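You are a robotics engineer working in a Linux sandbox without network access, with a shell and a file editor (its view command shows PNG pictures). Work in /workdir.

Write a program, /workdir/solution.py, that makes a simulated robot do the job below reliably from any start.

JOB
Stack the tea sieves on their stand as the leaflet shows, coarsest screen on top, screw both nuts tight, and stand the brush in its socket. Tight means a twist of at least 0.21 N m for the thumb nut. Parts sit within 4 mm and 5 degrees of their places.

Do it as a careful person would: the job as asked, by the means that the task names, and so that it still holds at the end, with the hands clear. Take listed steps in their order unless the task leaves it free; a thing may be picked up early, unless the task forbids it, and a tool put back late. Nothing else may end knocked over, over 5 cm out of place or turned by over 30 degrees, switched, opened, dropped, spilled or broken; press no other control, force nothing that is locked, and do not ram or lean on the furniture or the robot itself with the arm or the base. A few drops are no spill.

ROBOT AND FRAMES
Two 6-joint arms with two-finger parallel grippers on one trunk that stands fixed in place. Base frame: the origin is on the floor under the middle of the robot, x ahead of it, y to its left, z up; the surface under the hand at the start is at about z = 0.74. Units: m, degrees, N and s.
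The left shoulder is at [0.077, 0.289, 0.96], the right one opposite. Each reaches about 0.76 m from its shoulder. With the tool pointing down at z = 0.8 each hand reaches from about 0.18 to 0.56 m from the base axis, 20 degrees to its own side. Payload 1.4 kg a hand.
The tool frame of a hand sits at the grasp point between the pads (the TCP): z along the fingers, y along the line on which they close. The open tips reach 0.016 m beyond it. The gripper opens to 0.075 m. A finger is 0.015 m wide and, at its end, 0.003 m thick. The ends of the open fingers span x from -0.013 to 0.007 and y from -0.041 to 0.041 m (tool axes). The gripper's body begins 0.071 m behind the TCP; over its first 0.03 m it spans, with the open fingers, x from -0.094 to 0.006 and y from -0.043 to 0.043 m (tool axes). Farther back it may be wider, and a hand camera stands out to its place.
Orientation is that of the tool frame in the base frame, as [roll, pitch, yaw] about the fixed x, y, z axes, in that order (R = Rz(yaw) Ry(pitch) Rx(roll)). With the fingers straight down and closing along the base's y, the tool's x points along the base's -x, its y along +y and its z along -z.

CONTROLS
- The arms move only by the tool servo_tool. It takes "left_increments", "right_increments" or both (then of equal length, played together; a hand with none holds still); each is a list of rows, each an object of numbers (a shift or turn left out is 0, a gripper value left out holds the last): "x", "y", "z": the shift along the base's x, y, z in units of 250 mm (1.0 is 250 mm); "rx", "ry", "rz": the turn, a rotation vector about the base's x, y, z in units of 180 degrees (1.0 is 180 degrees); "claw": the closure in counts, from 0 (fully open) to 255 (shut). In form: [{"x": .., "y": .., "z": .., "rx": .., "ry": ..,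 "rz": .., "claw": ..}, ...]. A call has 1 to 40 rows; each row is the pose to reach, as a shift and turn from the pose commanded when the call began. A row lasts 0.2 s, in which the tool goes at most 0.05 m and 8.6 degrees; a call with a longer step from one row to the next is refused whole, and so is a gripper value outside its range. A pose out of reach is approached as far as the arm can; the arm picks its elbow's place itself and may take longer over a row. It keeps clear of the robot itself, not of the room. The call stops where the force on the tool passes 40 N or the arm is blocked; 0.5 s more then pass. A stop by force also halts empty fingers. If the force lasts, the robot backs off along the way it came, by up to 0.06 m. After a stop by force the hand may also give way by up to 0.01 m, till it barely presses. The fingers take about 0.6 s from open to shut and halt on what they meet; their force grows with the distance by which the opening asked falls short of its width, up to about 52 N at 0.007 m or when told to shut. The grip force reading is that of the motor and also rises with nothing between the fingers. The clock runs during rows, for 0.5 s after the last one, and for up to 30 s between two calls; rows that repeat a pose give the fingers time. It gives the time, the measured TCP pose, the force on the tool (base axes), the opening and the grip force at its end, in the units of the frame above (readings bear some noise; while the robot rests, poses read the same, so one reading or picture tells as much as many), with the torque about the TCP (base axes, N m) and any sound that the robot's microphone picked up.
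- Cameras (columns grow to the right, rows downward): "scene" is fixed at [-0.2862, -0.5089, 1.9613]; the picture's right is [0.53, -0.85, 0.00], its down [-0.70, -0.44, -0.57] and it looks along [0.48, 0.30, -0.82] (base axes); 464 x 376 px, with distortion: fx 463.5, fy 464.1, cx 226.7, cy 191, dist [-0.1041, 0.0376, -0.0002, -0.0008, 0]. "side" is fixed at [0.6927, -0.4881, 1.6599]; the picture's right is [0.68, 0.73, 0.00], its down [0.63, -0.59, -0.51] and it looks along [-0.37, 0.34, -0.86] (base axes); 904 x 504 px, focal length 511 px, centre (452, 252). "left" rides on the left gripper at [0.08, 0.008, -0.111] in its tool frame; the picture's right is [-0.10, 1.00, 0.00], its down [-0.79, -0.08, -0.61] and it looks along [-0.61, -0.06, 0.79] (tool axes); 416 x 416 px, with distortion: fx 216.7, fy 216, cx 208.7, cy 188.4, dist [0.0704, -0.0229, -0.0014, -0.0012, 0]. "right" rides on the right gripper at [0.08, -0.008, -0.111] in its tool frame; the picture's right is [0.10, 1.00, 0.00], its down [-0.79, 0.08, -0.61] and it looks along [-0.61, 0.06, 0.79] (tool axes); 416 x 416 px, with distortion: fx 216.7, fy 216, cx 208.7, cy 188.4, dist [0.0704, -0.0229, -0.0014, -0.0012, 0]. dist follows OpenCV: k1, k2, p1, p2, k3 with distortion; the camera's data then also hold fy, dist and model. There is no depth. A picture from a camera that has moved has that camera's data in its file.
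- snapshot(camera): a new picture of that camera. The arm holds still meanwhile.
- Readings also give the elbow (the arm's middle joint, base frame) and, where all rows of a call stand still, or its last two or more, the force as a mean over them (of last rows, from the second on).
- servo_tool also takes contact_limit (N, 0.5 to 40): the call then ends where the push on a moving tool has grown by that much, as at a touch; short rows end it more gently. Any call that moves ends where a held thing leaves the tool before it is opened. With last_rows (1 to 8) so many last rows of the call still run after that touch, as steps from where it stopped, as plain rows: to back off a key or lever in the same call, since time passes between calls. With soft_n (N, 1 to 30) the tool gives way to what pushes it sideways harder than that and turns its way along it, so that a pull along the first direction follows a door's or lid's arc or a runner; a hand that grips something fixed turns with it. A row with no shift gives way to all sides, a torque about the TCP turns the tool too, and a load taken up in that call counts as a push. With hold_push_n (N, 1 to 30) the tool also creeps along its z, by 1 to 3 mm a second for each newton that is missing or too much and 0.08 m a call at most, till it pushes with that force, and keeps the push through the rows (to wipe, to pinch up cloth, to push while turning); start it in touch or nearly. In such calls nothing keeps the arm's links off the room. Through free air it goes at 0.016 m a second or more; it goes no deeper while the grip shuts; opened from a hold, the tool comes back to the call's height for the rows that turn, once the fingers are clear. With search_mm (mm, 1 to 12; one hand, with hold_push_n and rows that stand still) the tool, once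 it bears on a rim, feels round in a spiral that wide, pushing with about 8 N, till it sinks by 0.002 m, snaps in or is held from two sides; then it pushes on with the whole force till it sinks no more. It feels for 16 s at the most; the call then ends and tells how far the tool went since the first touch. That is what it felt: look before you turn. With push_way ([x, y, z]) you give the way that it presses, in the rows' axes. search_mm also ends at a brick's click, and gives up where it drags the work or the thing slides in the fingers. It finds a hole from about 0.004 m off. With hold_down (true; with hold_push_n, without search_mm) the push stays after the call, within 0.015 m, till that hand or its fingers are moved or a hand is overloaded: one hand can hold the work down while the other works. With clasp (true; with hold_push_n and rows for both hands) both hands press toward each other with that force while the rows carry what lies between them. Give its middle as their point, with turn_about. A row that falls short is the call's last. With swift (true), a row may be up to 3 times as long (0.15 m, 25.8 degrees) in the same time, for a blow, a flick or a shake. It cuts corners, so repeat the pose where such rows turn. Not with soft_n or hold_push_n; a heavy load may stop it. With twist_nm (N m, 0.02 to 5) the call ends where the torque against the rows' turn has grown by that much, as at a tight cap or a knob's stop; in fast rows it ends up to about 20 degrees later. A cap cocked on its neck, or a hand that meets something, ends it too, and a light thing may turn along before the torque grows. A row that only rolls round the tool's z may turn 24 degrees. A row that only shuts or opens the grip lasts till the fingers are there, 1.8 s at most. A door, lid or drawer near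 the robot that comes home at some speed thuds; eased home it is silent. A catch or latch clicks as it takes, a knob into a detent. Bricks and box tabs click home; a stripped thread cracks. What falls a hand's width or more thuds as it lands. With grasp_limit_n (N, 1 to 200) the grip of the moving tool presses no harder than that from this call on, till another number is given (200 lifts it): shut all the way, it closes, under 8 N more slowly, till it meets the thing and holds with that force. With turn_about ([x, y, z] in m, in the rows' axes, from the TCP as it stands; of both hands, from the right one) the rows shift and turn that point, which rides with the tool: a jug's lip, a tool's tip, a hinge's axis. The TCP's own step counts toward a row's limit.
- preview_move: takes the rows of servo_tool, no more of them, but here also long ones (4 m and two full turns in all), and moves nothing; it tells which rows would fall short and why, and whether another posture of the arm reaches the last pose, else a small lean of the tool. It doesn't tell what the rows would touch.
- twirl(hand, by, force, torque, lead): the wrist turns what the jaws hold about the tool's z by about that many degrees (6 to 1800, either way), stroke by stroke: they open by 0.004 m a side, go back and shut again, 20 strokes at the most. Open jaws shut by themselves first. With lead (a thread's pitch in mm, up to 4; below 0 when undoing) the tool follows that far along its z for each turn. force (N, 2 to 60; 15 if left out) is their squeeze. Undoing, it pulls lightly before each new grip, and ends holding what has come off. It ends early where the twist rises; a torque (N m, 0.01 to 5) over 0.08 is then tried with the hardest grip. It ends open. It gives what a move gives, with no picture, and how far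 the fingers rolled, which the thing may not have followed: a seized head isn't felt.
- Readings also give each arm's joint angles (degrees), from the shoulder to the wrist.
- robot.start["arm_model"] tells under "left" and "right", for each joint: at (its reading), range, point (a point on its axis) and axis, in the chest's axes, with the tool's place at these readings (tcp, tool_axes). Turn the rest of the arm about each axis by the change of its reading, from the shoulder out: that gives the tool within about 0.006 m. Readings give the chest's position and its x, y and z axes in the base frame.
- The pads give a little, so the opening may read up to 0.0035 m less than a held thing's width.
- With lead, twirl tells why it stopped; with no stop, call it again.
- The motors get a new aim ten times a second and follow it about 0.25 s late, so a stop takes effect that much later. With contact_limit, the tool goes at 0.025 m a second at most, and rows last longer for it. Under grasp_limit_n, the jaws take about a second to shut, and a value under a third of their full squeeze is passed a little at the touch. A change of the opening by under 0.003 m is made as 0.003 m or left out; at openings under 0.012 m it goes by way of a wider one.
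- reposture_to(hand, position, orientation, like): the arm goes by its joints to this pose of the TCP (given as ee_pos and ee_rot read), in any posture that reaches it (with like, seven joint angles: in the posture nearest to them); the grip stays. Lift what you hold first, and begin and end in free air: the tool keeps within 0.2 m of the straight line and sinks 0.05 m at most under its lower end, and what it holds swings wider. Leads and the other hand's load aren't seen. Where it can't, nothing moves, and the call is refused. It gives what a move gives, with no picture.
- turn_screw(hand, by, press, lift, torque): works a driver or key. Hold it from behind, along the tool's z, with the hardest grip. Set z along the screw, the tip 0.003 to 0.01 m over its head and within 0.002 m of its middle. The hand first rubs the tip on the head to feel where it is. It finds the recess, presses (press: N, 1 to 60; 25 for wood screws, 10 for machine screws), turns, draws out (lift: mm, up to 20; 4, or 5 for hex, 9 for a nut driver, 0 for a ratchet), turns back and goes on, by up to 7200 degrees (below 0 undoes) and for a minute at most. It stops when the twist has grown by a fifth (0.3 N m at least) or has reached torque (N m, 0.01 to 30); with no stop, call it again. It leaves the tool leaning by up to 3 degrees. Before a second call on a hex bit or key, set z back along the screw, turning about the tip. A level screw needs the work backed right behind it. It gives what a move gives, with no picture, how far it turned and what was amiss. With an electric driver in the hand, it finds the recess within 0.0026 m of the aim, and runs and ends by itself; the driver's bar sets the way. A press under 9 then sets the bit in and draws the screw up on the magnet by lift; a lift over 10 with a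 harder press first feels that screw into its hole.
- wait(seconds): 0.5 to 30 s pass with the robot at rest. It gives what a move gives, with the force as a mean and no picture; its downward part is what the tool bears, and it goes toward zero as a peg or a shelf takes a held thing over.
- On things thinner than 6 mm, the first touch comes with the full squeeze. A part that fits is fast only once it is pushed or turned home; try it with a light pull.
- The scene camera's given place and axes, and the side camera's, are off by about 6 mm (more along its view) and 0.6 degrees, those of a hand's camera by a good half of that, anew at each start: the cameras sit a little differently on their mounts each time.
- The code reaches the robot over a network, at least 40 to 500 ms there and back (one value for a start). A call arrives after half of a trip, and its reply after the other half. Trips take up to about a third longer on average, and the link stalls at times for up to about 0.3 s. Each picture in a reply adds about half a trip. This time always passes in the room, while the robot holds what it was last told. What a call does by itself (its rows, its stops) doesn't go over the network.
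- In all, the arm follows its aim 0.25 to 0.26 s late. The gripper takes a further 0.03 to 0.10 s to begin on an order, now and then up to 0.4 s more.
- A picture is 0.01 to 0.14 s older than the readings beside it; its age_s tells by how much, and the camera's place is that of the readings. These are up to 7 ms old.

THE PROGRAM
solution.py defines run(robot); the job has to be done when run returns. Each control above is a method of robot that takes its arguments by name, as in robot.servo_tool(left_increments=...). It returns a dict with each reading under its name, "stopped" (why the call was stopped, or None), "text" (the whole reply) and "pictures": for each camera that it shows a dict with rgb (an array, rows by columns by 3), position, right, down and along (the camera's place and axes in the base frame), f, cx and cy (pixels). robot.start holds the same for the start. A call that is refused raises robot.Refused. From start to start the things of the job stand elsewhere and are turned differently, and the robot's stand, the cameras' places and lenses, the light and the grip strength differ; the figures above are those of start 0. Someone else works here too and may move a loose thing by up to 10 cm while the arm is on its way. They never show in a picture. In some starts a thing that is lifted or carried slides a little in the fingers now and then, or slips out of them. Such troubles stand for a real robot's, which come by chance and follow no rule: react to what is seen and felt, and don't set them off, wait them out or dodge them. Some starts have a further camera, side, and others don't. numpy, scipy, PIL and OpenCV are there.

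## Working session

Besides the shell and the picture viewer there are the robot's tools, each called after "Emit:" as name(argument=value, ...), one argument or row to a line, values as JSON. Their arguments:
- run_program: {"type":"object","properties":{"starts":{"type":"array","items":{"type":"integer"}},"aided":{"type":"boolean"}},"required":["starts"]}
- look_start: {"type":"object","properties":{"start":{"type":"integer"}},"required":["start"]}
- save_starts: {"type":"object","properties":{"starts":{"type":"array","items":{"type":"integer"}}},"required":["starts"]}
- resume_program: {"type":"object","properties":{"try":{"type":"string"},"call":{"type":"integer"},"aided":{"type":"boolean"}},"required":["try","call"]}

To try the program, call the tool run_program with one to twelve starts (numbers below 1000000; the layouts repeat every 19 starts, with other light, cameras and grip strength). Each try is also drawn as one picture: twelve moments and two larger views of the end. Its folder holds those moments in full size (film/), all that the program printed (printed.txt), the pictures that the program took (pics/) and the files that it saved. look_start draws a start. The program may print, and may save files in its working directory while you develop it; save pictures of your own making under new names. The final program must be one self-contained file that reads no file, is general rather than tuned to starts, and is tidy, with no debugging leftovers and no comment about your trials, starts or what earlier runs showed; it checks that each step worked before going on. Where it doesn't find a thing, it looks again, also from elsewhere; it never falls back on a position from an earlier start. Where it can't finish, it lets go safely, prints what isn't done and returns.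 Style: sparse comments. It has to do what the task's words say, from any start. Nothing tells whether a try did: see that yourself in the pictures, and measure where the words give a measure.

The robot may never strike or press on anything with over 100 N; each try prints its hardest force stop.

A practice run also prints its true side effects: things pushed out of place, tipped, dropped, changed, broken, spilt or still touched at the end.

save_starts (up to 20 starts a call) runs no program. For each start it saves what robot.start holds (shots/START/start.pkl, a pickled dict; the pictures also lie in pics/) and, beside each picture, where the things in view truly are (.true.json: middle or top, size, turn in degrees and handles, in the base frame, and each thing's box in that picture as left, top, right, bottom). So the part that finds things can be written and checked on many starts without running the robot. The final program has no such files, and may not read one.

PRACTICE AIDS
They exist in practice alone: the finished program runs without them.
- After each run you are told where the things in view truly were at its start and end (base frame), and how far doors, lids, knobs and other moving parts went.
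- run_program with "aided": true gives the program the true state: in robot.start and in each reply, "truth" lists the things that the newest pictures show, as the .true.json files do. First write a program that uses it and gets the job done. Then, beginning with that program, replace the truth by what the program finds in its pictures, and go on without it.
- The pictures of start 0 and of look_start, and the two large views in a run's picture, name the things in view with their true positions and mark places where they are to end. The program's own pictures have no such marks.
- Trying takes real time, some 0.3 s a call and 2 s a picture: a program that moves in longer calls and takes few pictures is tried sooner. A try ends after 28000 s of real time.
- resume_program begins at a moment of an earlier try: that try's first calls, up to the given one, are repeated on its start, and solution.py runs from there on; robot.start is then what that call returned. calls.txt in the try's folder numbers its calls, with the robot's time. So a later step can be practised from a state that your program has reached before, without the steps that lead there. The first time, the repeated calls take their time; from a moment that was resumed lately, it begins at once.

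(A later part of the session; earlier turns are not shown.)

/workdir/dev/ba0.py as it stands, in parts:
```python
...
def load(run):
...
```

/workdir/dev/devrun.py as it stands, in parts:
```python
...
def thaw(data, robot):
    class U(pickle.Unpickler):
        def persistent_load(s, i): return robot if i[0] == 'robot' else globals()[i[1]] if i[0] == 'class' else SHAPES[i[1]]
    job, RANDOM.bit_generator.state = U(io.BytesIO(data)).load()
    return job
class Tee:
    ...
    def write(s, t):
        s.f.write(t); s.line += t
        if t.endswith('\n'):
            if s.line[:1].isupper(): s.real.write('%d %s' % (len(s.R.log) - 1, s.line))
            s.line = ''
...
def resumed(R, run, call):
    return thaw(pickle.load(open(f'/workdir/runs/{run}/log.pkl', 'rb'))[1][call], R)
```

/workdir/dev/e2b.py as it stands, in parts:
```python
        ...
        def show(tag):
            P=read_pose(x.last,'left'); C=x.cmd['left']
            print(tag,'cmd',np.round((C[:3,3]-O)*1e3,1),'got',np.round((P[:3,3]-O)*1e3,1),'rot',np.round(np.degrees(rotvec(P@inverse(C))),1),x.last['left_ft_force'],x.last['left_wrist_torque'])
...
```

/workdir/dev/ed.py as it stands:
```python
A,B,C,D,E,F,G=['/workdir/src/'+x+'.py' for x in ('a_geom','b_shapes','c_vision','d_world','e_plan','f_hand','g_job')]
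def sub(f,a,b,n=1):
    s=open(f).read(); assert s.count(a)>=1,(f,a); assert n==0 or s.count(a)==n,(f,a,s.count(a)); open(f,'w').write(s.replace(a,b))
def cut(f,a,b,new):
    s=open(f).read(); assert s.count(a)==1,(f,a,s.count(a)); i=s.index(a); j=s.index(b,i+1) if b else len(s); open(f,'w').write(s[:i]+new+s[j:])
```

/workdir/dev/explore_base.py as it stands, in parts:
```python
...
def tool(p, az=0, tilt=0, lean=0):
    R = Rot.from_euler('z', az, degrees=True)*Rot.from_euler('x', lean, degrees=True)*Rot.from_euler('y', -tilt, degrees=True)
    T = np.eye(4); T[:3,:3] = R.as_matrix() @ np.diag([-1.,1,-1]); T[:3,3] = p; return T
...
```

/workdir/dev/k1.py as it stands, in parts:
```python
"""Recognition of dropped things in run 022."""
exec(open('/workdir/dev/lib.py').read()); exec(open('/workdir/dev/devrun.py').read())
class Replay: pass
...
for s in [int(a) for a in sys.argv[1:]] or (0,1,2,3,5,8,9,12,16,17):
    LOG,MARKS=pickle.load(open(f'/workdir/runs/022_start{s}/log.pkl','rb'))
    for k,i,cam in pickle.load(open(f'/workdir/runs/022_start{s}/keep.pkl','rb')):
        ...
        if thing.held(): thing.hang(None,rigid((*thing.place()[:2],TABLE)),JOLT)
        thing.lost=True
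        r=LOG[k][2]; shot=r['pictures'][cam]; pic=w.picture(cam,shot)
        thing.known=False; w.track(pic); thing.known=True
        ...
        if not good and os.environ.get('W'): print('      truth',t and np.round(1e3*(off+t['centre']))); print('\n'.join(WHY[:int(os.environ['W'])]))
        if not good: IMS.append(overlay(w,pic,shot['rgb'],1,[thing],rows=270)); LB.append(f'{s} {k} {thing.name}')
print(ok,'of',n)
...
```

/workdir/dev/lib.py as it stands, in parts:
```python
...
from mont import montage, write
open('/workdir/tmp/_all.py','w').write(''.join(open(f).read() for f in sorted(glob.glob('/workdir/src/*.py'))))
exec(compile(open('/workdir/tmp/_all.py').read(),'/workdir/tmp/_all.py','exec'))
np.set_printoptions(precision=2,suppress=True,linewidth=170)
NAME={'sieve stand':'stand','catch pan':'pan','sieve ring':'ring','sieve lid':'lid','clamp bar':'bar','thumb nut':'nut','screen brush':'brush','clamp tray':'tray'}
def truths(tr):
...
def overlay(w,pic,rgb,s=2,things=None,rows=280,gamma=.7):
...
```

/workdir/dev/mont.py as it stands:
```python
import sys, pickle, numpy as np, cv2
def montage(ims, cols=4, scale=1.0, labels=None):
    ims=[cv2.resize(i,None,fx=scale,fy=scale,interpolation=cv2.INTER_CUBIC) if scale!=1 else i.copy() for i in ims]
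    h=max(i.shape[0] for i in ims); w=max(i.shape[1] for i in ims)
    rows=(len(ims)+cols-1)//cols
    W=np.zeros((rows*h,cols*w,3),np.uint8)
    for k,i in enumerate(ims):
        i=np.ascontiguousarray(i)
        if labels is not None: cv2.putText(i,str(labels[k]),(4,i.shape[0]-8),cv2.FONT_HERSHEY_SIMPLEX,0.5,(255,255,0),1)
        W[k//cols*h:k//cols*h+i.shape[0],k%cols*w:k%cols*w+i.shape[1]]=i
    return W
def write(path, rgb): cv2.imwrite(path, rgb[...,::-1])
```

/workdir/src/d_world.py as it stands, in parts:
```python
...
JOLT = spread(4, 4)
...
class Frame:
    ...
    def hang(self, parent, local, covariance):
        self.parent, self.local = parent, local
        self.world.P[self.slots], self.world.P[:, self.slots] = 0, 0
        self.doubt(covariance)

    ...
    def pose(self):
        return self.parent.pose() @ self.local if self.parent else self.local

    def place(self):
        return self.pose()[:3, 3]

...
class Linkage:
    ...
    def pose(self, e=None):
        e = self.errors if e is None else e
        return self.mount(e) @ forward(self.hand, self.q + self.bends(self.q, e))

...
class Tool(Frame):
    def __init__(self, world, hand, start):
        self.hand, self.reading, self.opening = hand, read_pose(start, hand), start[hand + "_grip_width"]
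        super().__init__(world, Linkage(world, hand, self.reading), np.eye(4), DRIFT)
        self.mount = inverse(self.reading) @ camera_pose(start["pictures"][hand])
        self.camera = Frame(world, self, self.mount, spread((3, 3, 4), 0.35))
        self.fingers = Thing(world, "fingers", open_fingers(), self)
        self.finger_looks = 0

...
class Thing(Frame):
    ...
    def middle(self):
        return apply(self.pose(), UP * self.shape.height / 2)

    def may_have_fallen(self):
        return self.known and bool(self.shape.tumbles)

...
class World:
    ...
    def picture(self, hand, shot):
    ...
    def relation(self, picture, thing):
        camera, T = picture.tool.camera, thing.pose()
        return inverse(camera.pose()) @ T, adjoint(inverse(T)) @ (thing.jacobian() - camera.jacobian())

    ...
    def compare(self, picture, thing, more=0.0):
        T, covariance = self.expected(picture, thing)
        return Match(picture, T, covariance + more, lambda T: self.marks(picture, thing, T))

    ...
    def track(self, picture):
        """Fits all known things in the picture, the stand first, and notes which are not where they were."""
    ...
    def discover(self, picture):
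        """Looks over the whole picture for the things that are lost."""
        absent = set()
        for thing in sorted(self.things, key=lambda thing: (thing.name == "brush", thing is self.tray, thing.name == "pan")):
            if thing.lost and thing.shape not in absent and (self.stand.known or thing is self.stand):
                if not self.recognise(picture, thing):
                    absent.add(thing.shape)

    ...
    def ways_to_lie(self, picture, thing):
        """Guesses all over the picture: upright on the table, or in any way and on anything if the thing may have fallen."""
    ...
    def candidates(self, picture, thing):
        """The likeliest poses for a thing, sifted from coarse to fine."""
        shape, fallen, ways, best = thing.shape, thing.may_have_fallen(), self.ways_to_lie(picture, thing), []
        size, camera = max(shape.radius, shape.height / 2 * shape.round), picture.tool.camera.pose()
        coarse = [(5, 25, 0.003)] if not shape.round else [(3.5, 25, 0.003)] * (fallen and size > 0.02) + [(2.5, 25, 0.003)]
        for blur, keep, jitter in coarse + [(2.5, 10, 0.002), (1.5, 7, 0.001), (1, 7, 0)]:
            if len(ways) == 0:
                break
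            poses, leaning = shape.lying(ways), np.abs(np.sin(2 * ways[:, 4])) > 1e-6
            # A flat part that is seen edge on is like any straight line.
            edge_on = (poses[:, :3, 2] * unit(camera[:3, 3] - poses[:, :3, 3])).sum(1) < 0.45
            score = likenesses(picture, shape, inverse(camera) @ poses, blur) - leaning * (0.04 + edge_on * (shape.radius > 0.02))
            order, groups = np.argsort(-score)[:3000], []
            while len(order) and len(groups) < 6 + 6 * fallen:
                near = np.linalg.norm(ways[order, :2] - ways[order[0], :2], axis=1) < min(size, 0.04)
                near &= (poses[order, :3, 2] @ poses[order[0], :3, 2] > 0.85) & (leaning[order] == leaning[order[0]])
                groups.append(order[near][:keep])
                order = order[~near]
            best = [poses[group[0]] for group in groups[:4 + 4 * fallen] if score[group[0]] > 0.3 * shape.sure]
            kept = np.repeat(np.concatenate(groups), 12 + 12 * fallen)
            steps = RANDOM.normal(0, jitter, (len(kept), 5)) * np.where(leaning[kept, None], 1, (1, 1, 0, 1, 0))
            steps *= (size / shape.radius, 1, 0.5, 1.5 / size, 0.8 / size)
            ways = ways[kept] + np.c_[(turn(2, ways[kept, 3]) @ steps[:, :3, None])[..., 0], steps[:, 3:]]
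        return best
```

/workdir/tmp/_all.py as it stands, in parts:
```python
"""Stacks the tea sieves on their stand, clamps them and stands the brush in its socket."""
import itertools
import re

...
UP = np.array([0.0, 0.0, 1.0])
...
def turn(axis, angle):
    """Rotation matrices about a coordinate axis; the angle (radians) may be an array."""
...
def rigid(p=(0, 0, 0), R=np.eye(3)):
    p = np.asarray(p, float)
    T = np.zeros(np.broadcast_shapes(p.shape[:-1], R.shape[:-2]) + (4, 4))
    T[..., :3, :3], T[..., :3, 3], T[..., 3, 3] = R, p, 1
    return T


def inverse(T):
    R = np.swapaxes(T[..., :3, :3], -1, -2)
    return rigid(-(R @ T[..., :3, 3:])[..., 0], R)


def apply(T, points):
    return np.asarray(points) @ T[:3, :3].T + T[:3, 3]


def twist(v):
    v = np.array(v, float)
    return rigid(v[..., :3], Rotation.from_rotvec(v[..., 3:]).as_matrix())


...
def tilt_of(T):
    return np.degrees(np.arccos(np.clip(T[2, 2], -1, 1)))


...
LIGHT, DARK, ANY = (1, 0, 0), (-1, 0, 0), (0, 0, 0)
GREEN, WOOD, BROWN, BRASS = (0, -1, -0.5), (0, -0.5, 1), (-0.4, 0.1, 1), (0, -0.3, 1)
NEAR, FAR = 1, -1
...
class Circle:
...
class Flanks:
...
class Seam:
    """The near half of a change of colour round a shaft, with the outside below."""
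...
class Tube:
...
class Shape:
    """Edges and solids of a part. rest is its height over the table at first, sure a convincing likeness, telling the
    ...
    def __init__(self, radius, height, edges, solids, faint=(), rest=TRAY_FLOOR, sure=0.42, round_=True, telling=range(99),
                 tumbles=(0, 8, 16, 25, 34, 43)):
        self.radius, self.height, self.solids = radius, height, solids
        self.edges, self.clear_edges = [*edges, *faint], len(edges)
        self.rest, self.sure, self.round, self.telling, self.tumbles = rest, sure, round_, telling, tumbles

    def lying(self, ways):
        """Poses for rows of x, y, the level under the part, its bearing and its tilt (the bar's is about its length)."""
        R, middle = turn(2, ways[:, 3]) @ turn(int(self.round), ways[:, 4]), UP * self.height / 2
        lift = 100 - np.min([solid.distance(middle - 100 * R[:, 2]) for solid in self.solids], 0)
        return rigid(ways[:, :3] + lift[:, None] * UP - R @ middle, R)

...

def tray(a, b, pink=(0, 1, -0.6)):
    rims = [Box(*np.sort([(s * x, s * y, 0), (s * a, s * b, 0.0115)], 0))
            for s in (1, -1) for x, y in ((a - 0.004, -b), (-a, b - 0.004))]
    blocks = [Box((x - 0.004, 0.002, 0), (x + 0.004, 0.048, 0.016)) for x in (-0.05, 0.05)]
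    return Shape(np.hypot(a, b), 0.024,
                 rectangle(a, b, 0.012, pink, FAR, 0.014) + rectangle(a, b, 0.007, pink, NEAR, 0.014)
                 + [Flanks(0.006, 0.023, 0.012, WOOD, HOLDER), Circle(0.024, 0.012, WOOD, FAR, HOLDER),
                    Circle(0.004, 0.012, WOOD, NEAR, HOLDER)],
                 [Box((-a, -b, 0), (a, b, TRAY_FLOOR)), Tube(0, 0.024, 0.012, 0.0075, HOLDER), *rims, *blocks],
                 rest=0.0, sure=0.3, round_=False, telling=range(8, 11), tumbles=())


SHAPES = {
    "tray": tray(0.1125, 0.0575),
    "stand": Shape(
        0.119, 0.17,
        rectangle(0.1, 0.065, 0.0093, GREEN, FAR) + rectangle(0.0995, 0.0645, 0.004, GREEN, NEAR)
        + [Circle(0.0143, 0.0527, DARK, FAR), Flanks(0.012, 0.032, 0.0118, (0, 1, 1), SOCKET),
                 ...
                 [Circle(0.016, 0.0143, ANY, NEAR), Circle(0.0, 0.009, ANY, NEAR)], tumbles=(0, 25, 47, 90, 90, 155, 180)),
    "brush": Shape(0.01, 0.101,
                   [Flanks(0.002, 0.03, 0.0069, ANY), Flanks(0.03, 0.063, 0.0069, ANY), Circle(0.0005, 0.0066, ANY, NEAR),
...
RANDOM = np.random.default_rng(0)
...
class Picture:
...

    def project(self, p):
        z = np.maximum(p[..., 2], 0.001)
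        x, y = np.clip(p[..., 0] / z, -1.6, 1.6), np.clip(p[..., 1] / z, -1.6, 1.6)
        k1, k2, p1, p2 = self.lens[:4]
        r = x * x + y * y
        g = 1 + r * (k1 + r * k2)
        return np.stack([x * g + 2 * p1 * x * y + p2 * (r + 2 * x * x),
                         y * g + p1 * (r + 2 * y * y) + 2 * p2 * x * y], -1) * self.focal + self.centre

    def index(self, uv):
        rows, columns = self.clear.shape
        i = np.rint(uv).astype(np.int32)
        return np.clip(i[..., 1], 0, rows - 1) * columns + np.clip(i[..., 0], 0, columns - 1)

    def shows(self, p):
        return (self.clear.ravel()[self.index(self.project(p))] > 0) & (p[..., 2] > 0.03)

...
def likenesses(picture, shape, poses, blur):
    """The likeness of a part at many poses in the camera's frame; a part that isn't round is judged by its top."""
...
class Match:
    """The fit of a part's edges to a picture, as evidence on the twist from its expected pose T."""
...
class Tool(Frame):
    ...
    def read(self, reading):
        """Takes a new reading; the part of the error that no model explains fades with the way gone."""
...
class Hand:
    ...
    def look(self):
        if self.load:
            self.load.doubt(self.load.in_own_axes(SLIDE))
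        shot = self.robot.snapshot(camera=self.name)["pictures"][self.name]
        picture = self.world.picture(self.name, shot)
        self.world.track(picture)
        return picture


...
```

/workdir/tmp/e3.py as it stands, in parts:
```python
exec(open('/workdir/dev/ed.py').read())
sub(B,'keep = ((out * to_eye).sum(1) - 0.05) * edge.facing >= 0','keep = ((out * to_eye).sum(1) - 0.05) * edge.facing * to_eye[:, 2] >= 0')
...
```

```bash
cd /workdir && export OMP_NUM_THREADS=1 && python - <<'EOF'
exec(open('dev/ed.py').read())
f='dev/lib.py'
sub(f,"""open('/workdir/tmp/_all.py','w').write(''.join(open(f).read() for f in sorted(glob.glob('/workdir/src/*.py'))))
exec(compile(open('/workdir/tmp/_all.py').read(),'/workdir/tmp/_all.py','exec'))""","""for _f in sorted(glob.glob(os.environ.get('SRC','/workdir/src')+'/*.py')): exec(compile(open(_f).read(),_f,'exec'))""")
EOF
cat tmp/k1a.txt; (W=4 T='nut|brush' python dev/k1.py > tmp/k1a.txt 2>&1 &); OUT=tmp/b.png T='ring|bar|screen|lid|pan' python dev/k1.py > tmp/k1b.txt 2>&1; cat tmp/k1a.txt tmp/k1b.txt
```

```text
0 44 nut WRONG [ 0.  1. -1.] tilt 15 q 0.95 l 0.61 n 42 ('T', 752, 0) 2.0s
      truth [295. -48. 752.]
      [295. -46. 752.] tilt 0 q 0.84 l 0.60 n 42 shown 1.00 vac True True
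      [296. -47. 751.] tilt 15 q 0.95 l 0.61 n 42 shown 1.00 vac True True
      [295. -48. 750.] tilt 19 q 0.81 l 0.61 n 41 shown 1.00 vac True True
      [295. -46. 752.] tilt 25 q 0.74 l 0.54 n 41 shown 1.00 vac True False
1 85 brush none ('T', 795, 2) 3.3s
      truth [341.   4. 795.]
      [272.   3. 795.] tilt 1 q 0.38 l -0.14 n 30 shown 0.68 vac True False
      [305.  -9. 776.] tilt 62 q 0.64 l 0.40 n 23 shown 1.00 vac True False
      [484. 107. 756.] tilt 90 q 0.57 l 0.33 n 32 shown 1.00 vac True False
      [309. 125. 766.] tilt 90 q 0.46 l 0.36 n 33 shown 0.92 vac True False
1 87 brush none ('T', 795, 1) 3.8s
      truth [343.   3. 795.]
      [271.   3. 795.] tilt 0 q 0.00 l 0.00 n 0 shown 0.61 vac True False
      [239.  10. 755.] tilt 89 q 0.63 l 0.43 n 36 shown 0.82 vac True False
      [241.  28. 762.] tilt 89 q 0.66 l 0.35 n 40 shown 0.95 vac True False
      [435. -51. 754.] tilt 90 q 0.49 l 0.29 n 32 shown 0.89 vac True False
3 76 brush none ('T', 757, 93) 2.9s
      truth [361.  45. 757.]
      [324.  -7. 795.] tilt 1 q 0.14 l 0.08 n 25 shown 0.69 vac True False
      [530. -77. 756.] tilt 89 q 0.59 l 0.37 n 31 shown 1.00 vac True False
      [492. -98. 773.] tilt 62 q 0.00 l 0.00 n 0 shown 0.67 vac True False
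      [530. -80. 755.] tilt 90 q 0.62 l 0.37 n 31 shown 1.00 vac True False
5 71 brush none ('T', 749, 88) 4.3s
      truth [ 532. -100.  749.]
      [427. -44. 797.] tilt 0 q 0.39 l -0.02 n 38 shown 0.73 vac True False
      [ 564. -246.  754.] tilt 87 q 0.50 l 0.30 n 32 shown 0.94 vac True False
      [676. -43. 753.] tilt 93 q 0.69 l 0.27 n 27 shown 0.58 vac True False
      [653. -27. 762.] tilt 103 q 0.69 l 0.34 n 32 shown 0.89 vac True False
5 75 brush none ('T', 749, 88) 3.0s
      truth [532. -99. 749.]
      [426. -45. 796.] tilt 1 q 0.21 l -0.09 n 28 shown 0.68 vac True False
      [518.  35. 760.] tilt 77 q 0.63 l 0.42 n 16 shown 0.94 vac True False
      [573. -99. 750.] tilt 89 q 0.69 l 0.34 n 42 shown 1.00 vac True False
      [454. -95. 752.] tilt 91 q 0.66 l 0.36 n 47 shown 1.00 vac True False
8 41 nut none ('T', 752, 0) 1.7s
      truth [430. 132. 752.]
      [430. 132. 752.] tilt 0 q 0.00 l 0.00 n 0 shown 0.27 vac True False
      [431. 132. 750.] tilt 13 q 0.00 l 0.00 n 0 shown 0.26 vac True False
      [431. 132. 753.] tilt 20 q 1.00 l 0.58 n 10 shown 0.33 vac True False
      [427. 134. 755.] tilt 33 q 0.00 l 0.00 n 0 shown 0.33 vac True False
8 43 nut none ('T', 752, 0) 2.1s
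      truth [430. 132. 752.]
      [363. 226. 768.] tilt 0 q 0.72 l 0.61 n 34 shown 1.00 vac True False
      [362. 228. 766.] tilt 11 q 0.69 l 0.61 n 34 shown 1.00 vac True False
      [357. 226. 769.] tilt 43 q 0.69 l 0.55 n 34 shown 1.00 vac True False
      [430. 132. 752.] tilt 0 q 0.00 l 0.00 n 0 shown 0.00 vac True False
9 43 nut WRONG [ 2.  2. -2.] tilt 59 q 0.86 l 0.53 n 41 ('T', 757, 45) 2.8s
      truth [388. -27. 757.]
      [388. -27. 756.] tilt 36 q 0.82 l 0.56 n 41 shown 1.00 vac True True
      [391. -27. 752.] tilt 0 q 0.74 l 0.48 n 41 shown 1.00 vac True False
      [391. -27. 757.] tilt 48 q 0.84 l 0.55 n 41 shown 1.00 vac True True
      [391. -28. 754.] tilt 28 q 0.73 l 0.57 n 41 shown 1.00 vac True False
9 45 nut none ('T', 757, 45) 1.8s
      truth [388. -27. 757.]
      [347. -56. 768.] tilt 0 q 0.22 l 0.55 n 43 shown 1.00 vac True False
      [346. -60. 755.] tilt 1 q 0.80 l 0.57 n 42 shown 0.92 vac False False
      [344. -63. 762.] tilt 37 q 0.57 l 0.50 n 42 shown 1.00 vac True False
      [346. -60. 762.] tilt 166 q 0.73 l 0.51 n 48 shown 0.77 vac True False
9 62 nut none ('T', 758, 0) 2.0s
      truth [497.   6. 758.]
      [ 475. -172.  758.] tilt 90 q 0.00 l 0.00 n 0 shown 0.14 vac True False
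      [ 478. -166.  758.] tilt 90 q 0.00 l 0.00 n 0 shown 0.12 vac True False
      [ 472. -172.  758.] tilt 90 q 0.00 l 0.00 n 0 shown 0.13 vac True False
      [ 486. -134.  764.] tilt 88 q 0.99 l 0.50 n 10 shown 0.48 vac True False
12 87 brush none ('T', 753, 88) 4.4s
      truth [291. -20. 753.]
      [255. -44. 795.] tilt 6 q 0.29 l 0.03 n 33 shown 0.73 vac True False
      [ 444. -117.  754.] tilt 92 q 0.65 l 0.38 n 31 shown 1.00 vac True False
      [291. -88. 754.] tilt 90 q 0.45 l 0.31 n 35 shown 0.90 vac True False
      [327. -86. 755.] tilt 91 q 0.49 l 0.31 n 35 shown 1.00 vac True False
17 55 nut none ('T', 752, 180) 1.4s
      truth [343. -66. 752.]
      [342. -67. 751.] tilt 179 q 0.95 l 0.50 n 20 shown 0.39 vac True False
      [310.  28. 752.] tilt 180 q 0.00 l 0.00 n 0 shown 0.51 vac False False
      [340. -70. 752.] tilt 0 q 0.55 l 0.41 n 23 shown 0.51 vac True False
      [341. -70. 755.] tilt 173 q 0.72 l 0.45 n 23 shown 0.53 vac True False
27 of 40
2 61 bar WRONG [-3. -1. -4.] tilt 15 q 0.97 l 0.62 n 110 ('T', 761, 0) 3.3s
2 148 ring none ('T', 785, 31) 2.1s
2 166 pan WRONG [-102.  -20.   16.] tilt 49 q 0.96 l 0.64 n 117 ('T', 759, 0) 3.2s
9 27 bar WRONG [ 0.  6. -9.] tilt 1 q 0.79 l 0.46 n 104 ('T', 756, 25) 1.5s
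12 33 bar WRONG [-1. -3. -5.] tilt 2 q 0.89 l 0.58 n 118 ('T', 750, 16) 1.8s
77 of 82
```

```bash
cd /workdir && export OMP_NUM_THREADS=1 && python - <<'EOF'
exec(open('dev/ed.py').read())
cut(B,'    "brush": Shape(','}\n\nPLINTH','''    "brush": brush(ANY),
''')
sub(B,'def tray(a, b','''def brush(colour):
    return Shape(0.01, 0.101,
                 [Flanks(0.002, 0.03, 0.0069, colour), Flanks(0.03, 0.063, 0.0069, colour), Circle(0.0005, 0.0066, colour, NEAR),
                  Flanks(0.066, 0.076, 0.0072, ANY), Seam(0.065, 0.0071, (0.2, -0.4, -1)), Seam(0.077, 0.0071, (-1, 0, 1))],
                 [Tube(0, 0.077, 0.0068), Tube(0.077, 0.101, 0.0085)],
                 sure=0.33, tumbles=(0, 0, 30, 60, 82, 87, 90, 90, 90, 93, 98))


def tray(a, b''')
sub(B,'}\n\nPLINTH','}\nSOUGHT_AS = {"brush": brush(BROWN)}\n\nPLINTH')
sub(D,'''        shape, fallen, ways, best = thing.shape, thing.may_have_fallen(), self.ways_to_lie(picture, thing), []
''','''        shape, fallen = SOUGHT_AS.get(thing.name, thing.shape), thing.may_have_fallen()
        ways, best = self.ways_to_lie(picture, thing), []
''')
EOF
W=4 T='brush' V=1 python dev/k1.py 1 3 5 12
```

```text
1 85 brush none ('T', 795, 2) 2.2s
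      truth [341.   4. 795.]
      [272.   2. 795.] tilt 2 q 0.31 l -0.15 n 30 shown 0.68 vac True False
      [364.  42. 754.] tilt 89 q 0.58 l 0.35 n 31 shown 1.00 vac True False
      [271.   9. 795.] tilt 66 q 0.84 l 0.20 n 19 shown 0.00 vac True False
      [276.  59. 770.] tilt 65 q 0.00 l 0.00 n 0 shown 0.67 vac True False
1 87 brush none ('T', 795, 1) 2.2s
      truth [343.   3. 795.]
      [271.   3. 795.] tilt 0 q 0.00 l 0.00 n 0 shown 0.61 vac True False
      [ 470. -131.  756.] tilt 90 q 0.51 l 0.10 n 19 shown 0.88 vac True False
      [ 463. -122.  760.] tilt 101 q 0.72 l 0.21 n 24 shown 0.73 vac True False
      [441. -84. 750.] tilt 91 q 0.29 l 0.16 n 36 shown 1.00 vac True False
3 76 brush none ('T', 757, 93) 1.9s
      truth [361.  45. 757.]
      [324.  -7. 795.] tilt 1 q 0.14 l 0.10 n 26 shown 0.69 vac True False
      [ 498. -118.  775.] tilt 59 q 0.67 l 0.22 n 13 shown 0.67 vac True False
      [359.  37. 758.] tilt 89 q 0.60 l 0.39 n 44 shown 1.00 vac True False
      [360.  40. 760.] tilt 96 q 0.55 l 0.40 n 44 shown 1.00 vac True False
3 78 brush none ('T', 757, 93) 2.2s
      truth [361.  45. 757.]
      [323.  -7. 795.] tilt 0 q 0.00 l 0.00 n 0 shown 0.00 vac True False
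      [360.  46. 756.] tilt 90 q 0.72 l 0.47 n 40 shown 1.00 vac True False
      [ 526. -161.  750.] tilt 93 q 0.39 l -0.01 n 14 shown 0.71 vac False False
      [ 520. -149.  765.] tilt 108 q 0.52 l 0.25 n 25 shown 0.87 vac True False
5 71 brush none ('T', 749, 88) 2.3s
      truth [ 532. -100.  749.]
      [427. -44. 797.] tilt 1 q 0.40 l -0.05 n 34 shown 0.73 vac True False
      [ 588. -160.  760.] tilt 85 q 0.40 l 0.15 n 15 shown 0.70 vac True False
      [ 578. -160.  755.] tilt 89 q 0.00 l 0.00 n 0 shown 0.65 vac True False
      [ 620. -208.  756.] tilt 90 q 0.82 l 0.20 n 11 shown 0.74 vac True False
5 75 brush none ('T', 749, 88) 2.3s
      truth [532. -99. 749.]
      [426. -45. 796.] tilt 1 q 0.21 l -0.09 n 28 shown 0.68 vac True False
      [426. -58. 798.] tilt 67 q 0.75 l 0.47 n 12 shown 1.00 vac True False
      [419.   1. 778.] tilt 64 q 0.46 l 0.27 n 17 shown 1.00 vac True False
      [496. -98. 754.] tilt 89 q 0.57 l 0.31 n 48 shown 1.00 vac True False
12 87 brush none ('T', 753, 88) 2.2s
      truth [291. -20. 753.]
      [255. -44. 795.] tilt 6 q 0.29 l 0.03 n 33 shown 0.73 vac True False
      [ 428. -159.  757.] tilt 90 q 0.64 l 0.17 n 14 shown 0.71 vac True False
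      [ 453. -198.  763.] tilt 104 q 0.92 l 0.47 n 27 shown 0.75 vac True False
      [ 425. -155.  775.] tilt 106 q 0.83 l 0.28 n 36 shown 1.00 vac True False
12 89 brush OK  [-1. -2.  1.] tilt 84 q 0.89 l 0.44 n 44 ('T', 753, 88) 2.3s
1 of 8
```

```bash
cd /workdir && export OMP_NUM_THREADS=1 && cat > dev/b3.py <<'EOF'
"""Colours of the brush in logged pictures."""
exec(open('/workdir/dev/lib.py').read()); exec(open('/workdir/dev/devrun.py').read())
class Replay: pass
def lab(pic,w,t,pts):
    T=w.relation(pic,t)[0]; p=apply(T,pts); ok=pic.shows(p)
    return np.median(pic.smooth.reshape(-1,3)[pic.index(pic.project(p[ok]))],0) if ok.sum()>=len(pts)//2 else np.full(3,np.nan)
def fmt(c): return 'L%3.0f h%4.0f s%.2f'%(c[0],np.degrees(np.arctan2(c[2],c[1])),np.hypot(c[1],c[2])/(c[0]+16))
ax=lambda a,b: np.linspace(a,b,7)[:,None]*UP
for run in sorted(glob.glob('runs/021*')+glob.glob('runs/022*')):
    L,M=pickle.load(open(run+'/log.pkl','rb')); w=World(L[0][2])
    for k,e in enumerate(L[:11]):
        if e[0]!='snapshot': continue
        h=e[1]['camera']; pic=w.picture(h,e[2]['pictures'][h]); w.track(pic); w.discover(pic)
        b,bar=w.parts[-1],w.parts[9]
        if b.seen and k>2:
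            print(run[5:],k,h[0],'| handle',fmt(lab(pic,w,b,ax(.032,.058))),'| ferrule',fmt(lab(pic,w,b,ax(.067,.073))),'| bristle',fmt(lab(pic,w,b,ax(.082,.095))),'| bar',fmt(lab(pic,w,bar,np.c_[np.linspace(.02,.07,7),np.zeros(7),np.full(7,.01)])),'| table',fmt(lab(pic,w,w.tray,np.c_[np.linspace(-.1,.1,7),np.full(7,.075),np.zeros(7)])),flush=True); break
EOF
python dev/b3.py 2>&1 | tail -25
```

```text
021_start44 6 l | handle L 43 h  29 s0.32 | ferrule L 35 h  79 s0.36 | bristle L 45 h  78 s0.31 | bar L 50 h  61 s0.51 | table L 45 h  73 s0.23
021_start45 4 r | handle L 26 h  59 s0.54 | ferrule L 32 h  59 s0.24 | bristle L 31 h  74 s0.34 | bar L 41 h  60 s0.48 | table L 48 h  70 s0.26
021_start46 4 r | handle L 22 h  62 s0.52 | ferrule L 29 h  66 s0.22 | bristle L 25 h  79 s0.30 | bar L 33 h  64 s0.47 | table L 44 h  79 s0.25
021_start56 4 r | handle L 26 h  62 s0.45 | ferrule L 30 h  79 s0.19 | bristle L 36 h  84 s0.24 | bar L 39 h  64 s0.44 | table L 48 h  79 s0.18
021_start58 4 r | handle L 27 h  63 s0.39 | ferrule L 31 h  75 s0.13 | bristle L 39 h  89 s0.21 | bar L 48 h  66 s0.39 | table L 52 h  90 s0.16
021_start59 4 r | handle L 31 h  63 s0.53 | ferrule L 38 h  67 s0.21 | bristle L 39 h  76 s0.33 | bar L 44 h  62 s0.50 | table L 61 h  80 s0.26
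021_start60 4 r | handle L 24 h  58 s0.46 | ferrule L 28 h  74 s0.22 | bristle L 26 h  81 s0.33 | bar L 41 h  63 s0.46 | table L 46 h  78 s0.25
021_start61 6 l | handle L 23 h  54 s0.50 | ferrule L 29 h  75 s0.25 | bristle L 35 h  78 s0.28 | bar L 35 h  60 s0.45 | table L 46 h  72 s0.23
021_start62 4 r | handle L 36 h  62 s0.50 | ferrule L 47 h  74 s0.22 | bristle L 53 h  79 s0.27 | bar L 46 h  60 s0.47 | table L 55 h  76 s0.22
021_start63 4 r | handle L 21 h  59 s0.47 | ferrule L 30 h  57 s0.20 | bristle L 31 h  79 s0.27 | bar L 38 h  60 s0.41 | table L 40 h  75 s0.18
021_start64 4 r | handle L 26 h  61 s0.51 | ferrule L 33 h  72 s0.22 | bristle L 33 h  81 s0.30 | bar L 42 h  64 s0.49 | table L 51 h  79 s0.25
022_start1 4 r | handle L 22 h  58 s0.47 | ferrule L 25 h  72 s0.21 | bristle L 33 h  80 s0.28 | bar L 35 h  61 s0.42 | table L 44 h  75 s0.21
022_start17 8 r | handle L 45 h  38 s0.28 | ferrule L 38 h  85 s0.29 | bristle L 44 h  84 s0.29 | bar L 43 h  64 s0.48 | table L 57 h  81 s0.25
022_start2 4 r | handle L 23 h  62 s0.54 | ferrule L 28 h  68 s0.22 | bristle L 29 h  80 s0.33 | bar L 33 h  63 s0.51 | table L 45 h  78 s0.26
022_start3 4 r | handle L 22 h  60 s0.55 | ferrule L 26 h  74 s0.36 | bristle L 32 h  75 s0.37 | bar L 37 h  61 s0.56 | table L 41 h  73 s0.34
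022_start5 4 r | handle L 27 h  67 s0.46 | ferrule L 33 h  86 s0.22 | bristle L 35 h  89 s0.28 | bar L 34 h  67 s0.45 | table L 43 h  87 s0.21
022_start8 4 r | handle L 23 h  59 s0.56 | ferrule L 30 h  66 s0.25 | bristle L 31 h  74 s0.31 | bar L 35 h  60 s0.50 | table L 47 h  72 s0.27
022_start9 6 l | handle L 21 h  57 s0.47 | ferrule Lnan h nan snan | bristle Lnan h nan snan | bar L 41 h  65 s0.40 | table L 37 h  86 s0.15
```

```bash
cd /workdir && export OMP_NUM_THREADS=1 && python - <<'EOF'
exec(open('dev/ed.py').read())
sub(A,'import itertools\n','import copy\nimport itertools\n')
cut(B,'def brush(colour):','def tray(a, b','''def brush(handle, ferrule, bristles, **more):
    return Shape(0.01, 0.101,
                 [Flanks(0.002, 0.03, 0.0069, handle), Flanks(0.03, 0.063, 0.0069, handle), Circle(0.0005, 0.0066, handle, NEAR),
                  Flanks(0.066, 0.076, 0.0072, ANY), Seam(0.065, 0.0071, ferrule), Seam(0.077, 0.0071, bristles)],
                 [Tube(0, 0.077, 0.0068), Tube(0.077, 0.101, 0.0085)],
                 sure=0.33, tumbles=(0, 0, 30, 60, 82, 87, 90, 90, 90, 93, 98), **more)


''')
sub(B,'''    "brush": brush(ANY),
}
SOUGHT_AS = {"brush": brush(BROWN)}
''','''    "brush": brush(ANY, (0.2, -0.4, -1), (-1, 0, 1)),
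    "fallen brush": brush(LIGHT, DARK, (0, -0.6, 1), tint=(0.25, 0.43)),
}
''')
sub(B,'''                 tumbles=(0, 8, 16, 25, 34, 43)):
        self.radius, self.height, self.solids = radius, height, solids
''','''                 tumbles=(0, 8, 16, 25, 34, 43), tint=None):
        self.radius, self.height, self.solids, self.tint = radius, height, solids, tint
''')
sub(C,'''    def project(self, p):''','''    def in_tint(self, tint):
        """The picture with the nearness to a hue and saturation as its first channel, in which shadows hardly show."""
        if tint is None:
            return self
        other, light = copy.copy(self), self.smooth[..., :1]
        off = np.linalg.norm(self.smooth[..., 1:] / (light + 16) - np.float32(tint), axis=-1, keepdims=True)
        other.lab = other.smooth = np.dstack([40 * np.exp(-(off / 0.2) ** 2), 0.3 * light, 0.5 * self.smooth[..., 2]])
        other.slopes = {}
        return other

    def project(self, p):''')
sub(D,'''        shape, fallen = SOUGHT_AS.get(thing.name, thing.shape), thing.may_have_fallen()
        ways, best = self.ways_to_lie(picture, thing), []
''','''        shape, fallen, ways, best = thing.shape, thing.may_have_fallen(), self.ways_to_lie(picture, thing), []
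        picture = picture.in_tint(shape.tint)
''')
sub(D,'return Match(picture, T, covariance + more','return Match(picture.in_tint(thing.shape.tint), T, covariance + more')
f='dev/k1.py'
sub(f,"        thing.lost=True\n","        thing.lost=True; thing.shape=SHAPES.get('fallen '+thing.name,thing.shape)\n")
sub(f,"IMS.append(overlay(w,pic,shot['rgb'],1,[thing],rows=270))","IMS.append(overlay(w,pic,shot['rgb'] if not thing.shape.tint else np.repeat(pic.in_tint(thing.shape.tint).lab[...,:1]*6,3,2),1,[thing],rows=270))")
sub(f,"if not good: IMS","if not good or os.environ.get('V'): IMS")
EOF
W=4 T='brush' V=1 python dev/k1.py 1 3 5 12
```

```text
1 85 brush none ('T', 795, 2) 2.6s
      truth [341.   4. 795.]
      [271.   3. 795.] tilt 1 q 0.20 l 0.02 n 30 shown 0.68 vac True False
      [366.  44. 754.] tilt 88 q 0.55 l 0.55 n 31 shown 1.00 vac True False
      [366.  45. 756.] tilt 83 q 0.59 l 0.51 n 27 shown 0.97 vac True False
      [384.  80. 751.] tilt 91 q 0.60 l 0.52 n 21 shown 0.81 vac True False
1 87 brush none ('T', 795, 1) 2.7s
      truth [343.   3. 795.]
      [271.   6. 795.] tilt 2 q 0.49 l 0.15 n 12 shown 0.61 vac True False
      [393.  -3. 795.] tilt 26 q 0.71 l 0.36 n 20 shown 1.00 vac True False
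      [424.  25. 756.] tilt 91 q 0.59 l 0.41 n 32 shown 0.85 vac True False
      [423.  22. 758.] tilt 89 q 0.60 l 0.38 n 33 shown 0.80 vac True False
3 76 brush WRONG [ 35. -12.  -7.] tilt 99 q 0.83 l 0.41 n 30 ('T', 757, 93) 2.4s
      truth [360.  45. 757.]
      [322.  -7. 795.] tilt 1 q 0.04 l 0.02 n 24 shown 0.69 vac True False
      [361.  42. 755.] tilt 89 q 0.76 l 0.49 n 42 shown 0.98 vac True False
      [362.  51. 761.] tilt 84 q 0.73 l 0.51 n 44 shown 1.00 vac True False
      [345.  32. 777.] tilt 56 q 0.62 l 0.40 n 13 shown 0.70 vac True False
3 78 brush WRONG [36.  2.  3.] tilt 107 q 0.84 l 0.56 n 35 ('T', 757, 93) 2.7s
      truth [360.  45. 757.]
      [323.  -7. 795.] tilt 0 q 0.00 l 0.00 n 0 shown 0.00 vac True False
      [361.  46. 754.] tilt 90 q 0.68 l 0.52 n 40 shown 1.00 vac True False
      [362.  45. 760.] tilt 94 q 0.78 l 0.54 n 40 shown 1.00 vac True True
      [396.  48. 753.] tilt 90 q 0.76 l 0.44 n 17 shown 1.00 vac True False
5 71 brush none ('T', 749, 88) 2.6s
      truth [ 532. -100.  749.]
      [428. -44. 797.] tilt 1 q 0.13 l 0.00 n 38 shown 0.73 vac True False
      [529. -98. 750.] tilt 92 q 0.55 l 0.54 n 33 shown 0.94 vac True False
      [521. -94. 753.] tilt 96 q 0.56 l 0.54 n 34 shown 1.00 vac True False
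      [489. -95. 749.] tilt 93 q 0.50 l 0.44 n 38 shown 1.00 vac True False
5 75 brush WRONG [-105.    9.   28.] tilt 59 q 0.80 l 0.50 n 16 ('T', 749, 88) 2.4s
      truth [532. -99. 749.]
      [426. -45. 796.] tilt 1 q 0.12 l 0.05 n 28 shown 0.68 vac True False
      [427. -91. 777.] tilt 59 q 0.80 l 0.50 n 16 shown 0.75 vac True True
      [532. -97. 754.] tilt 91 q 0.45 l 0.27 n 49 shown 1.00 vac True False
      [484. -31. 767.] tilt 64 q 0.36 l 0.24 n 14 shown 0.61 vac True False
12 87 brush none ('T', 753, 88) 2.5s
      truth [291. -20. 753.]
      [262. -44. 796.] tilt 0 q 0.00 l -0.02 n 30 shown 0.70 vac True False
      [291. -24. 750.] tilt 87 q 0.71 l 0.55 n 26 shown 0.79 vac True False
      [291. -23. 751.] tilt 87 q 0.68 l 0.54 n 27 shown 0.79 vac True False
      [310.  -6. 774.] tilt 59 q 0.58 l 0.49 n 12 shown 1.00 vac True False
12 89 brush none ('T', 753, 88) 2.6s
      truth [291. -20. 753.]
      [263. -42. 796.] tilt 2 q 0.27 l 0.12 n 15 shown 0.65 vac True False
      [291. -20. 748.] tilt 91 q 0.75 l 0.51 n 44 shown 1.00 vac True False
      [291. -20. 749.] tilt 89 q 0.71 l 0.52 n 44 shown 1.00 vac True False
      [324. -30. 747.] tilt 92 q 0.73 l 0.49 n 43 shown 0.93 vac True False
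0 of 8
```

View /workdir/tmp/a.png

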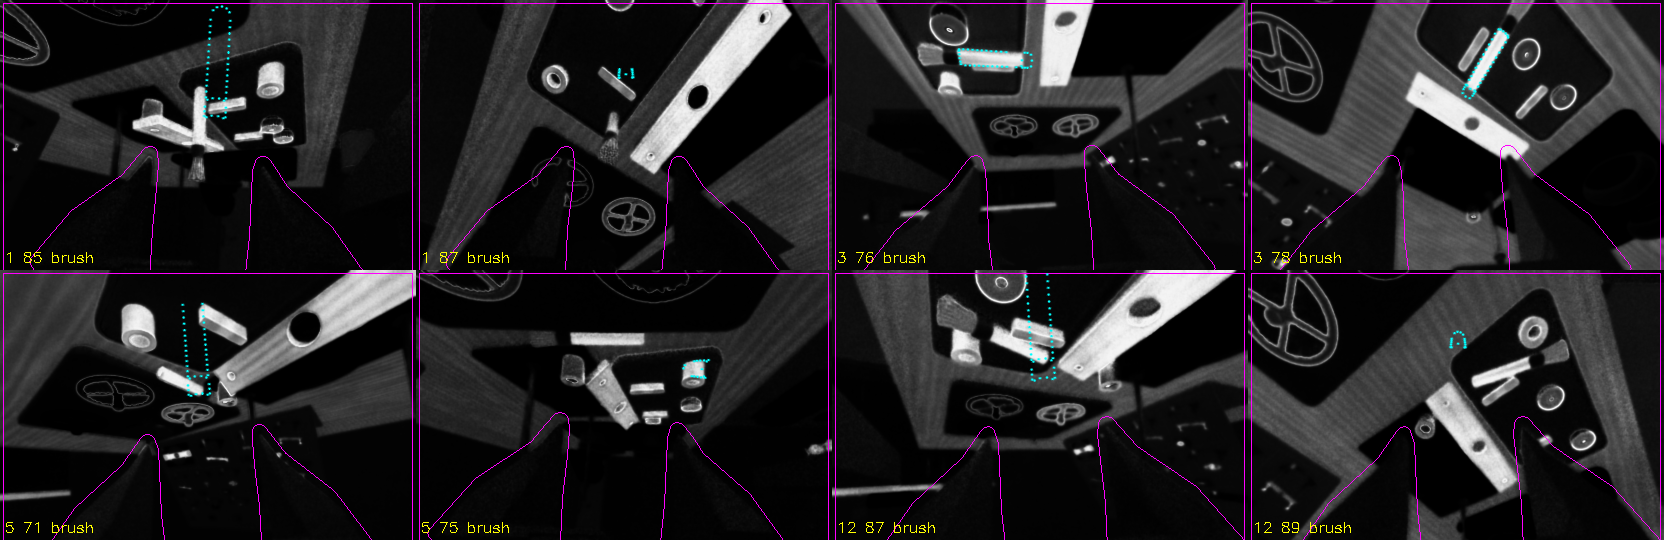

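```bash
cd /workdir && export OMP_NUM_THREADS=1 && cat > dev/b4.py <<'EOF'
exec(open('/workdir/dev/lib.py').read()); exec(open('/workdir/dev/devrun.py').read())
class Replay: pass
if os.environ.get('X'): exec(os.environ['X'])
IMS=[];LB=[]
for s,k in ((3,76),(3,78),(5,75),(12,87),(12,89),(1,85)):
    LOG,MARKS=pickle.load(open(f'/workdir/runs/022_start{s}/log.pkl','rb'))
    job=thaw(MARKS[k-1],Replay()); w=job.world; w.slack=0; b=w.parts[-1]; cam=LOG[k][1]['camera']; shot=LOG[k][2]['pictures'][cam]
    for t in w.things: t.seats={}
    b.known=False; pic=w.picture(cam,shot); w.track(pic); b.known=True; b.lost=True; b.shape=SHAPES['fallen brush']
    t=[t for t in LOG[k][2]['truth'] if 'brush' in t['name']][0]
    st=[x for x in LOG[0][2]['truth'] if x['name']=='sieve stand'][0]; off=(w.stand.place()-st['centre'])*(1,1,0)
    c=off+t['centre']; N=20000
    ways=np.c_[c[:2]+RANDOM.normal(0,.003,(N,2)),c[2]-(.007 if t['tilt']>45 else .05)+RANDOM.normal(0,.002,N),RANDOM.uniform(0,6.3,N),np.full(N,np.radians(90 if t['tilt']>45 else 0))]
    P=b.shape.lying(ways); tp=pic.in_tint(b.shape.tint); sc=likenesses(tp,b.shape,inverse(pic.tool.camera.pose())@P,1.5); T=P[sc.argmax()]
    out=[]
    for flip in (1,0):
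        U=T@rigid(UP*.065,turn(0,np.pi)) if flip else T
        b.hang(None,U,JOLT); m=w.compare(pic,b); b.hang(None,U@twist(m.twist),JOLT)
        out.append('q %.2f l %.2f n %d tilt %.0f '%(m.quality,m.likeness,m.count,tilt_of(b.pose()))+(' '.join('%.1f'%m.hits[m.edges==e].mean() for e in np.unique(m.edges)) if m.count else ''))
    print(s,k,*out[::-1],sep=' | ')
    uv=pic.project(apply(inverse(pic.tool.camera.pose()),b.middle())).astype(int)*4
    for rgb in (shot['rgb'],np.repeat(tp.lab[...,:1]*6,3,2)):
        im=np.pad(overlay(w,pic,rgb,4,[b],rows=416),((210,210),(210,210),(0,0))); IMS.append(im[uv[1]:uv[1]+420,uv[0]:uv[0]+420]); LB.append(f'{s} {k}')
write('tmp/a.png',montage(IMS,4,1,LB))
EOF
python dev/b4.py
```

```text
3 | 76 | q 0.72 l 0.47 n 44 tilt 92 0.8 0.9 0.7 0.5 0.7 0.0 | q 0.72 l 0.39 n 44 tilt 91 1.0 0.9 0.7 0.1 0.7 0.0
3 | 78 | q 0.76 l 0.54 n 40 tilt 90 1.0 1.0 0.8 0.0 1.0 0.1 | q 0.78 l 0.48 n 40 tilt 89 1.0 1.0 1.0 0.0 1.0 0.0
5 | 75 | q 0.49 l 0.31 n 47 tilt 86 0.5 0.5 0.6 0.4 0.7 0.2 | q 0.43 l 0.28 n 47 tilt 94 0.5 0.5 0.6 0.0 0.7 0.0
12 | 87 | q 0.62 l 0.51 n 33 tilt 88 1.0 0.6 0.8 0.4 0.8 0.0 | q 0.80 l 0.56 n 15 tilt 93 1.0 1.0 0.0 1.0
12 | 89 | q 0.78 l 0.51 n 44 tilt 92 1.0 0.9 1.0 0.2 1.0 0.0 | q 0.77 l 0.51 n 41 tilt 92 0.8 1.0 0.8 0.0 1.0 0.3
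1 | 85 | q 0.76 l 0.43 n 35 tilt 1 0.4 1.0 0.9 1.0 0.1 | q 0.76 l 0.59 n 27 tilt 178 0.8 0.6 1.0
```

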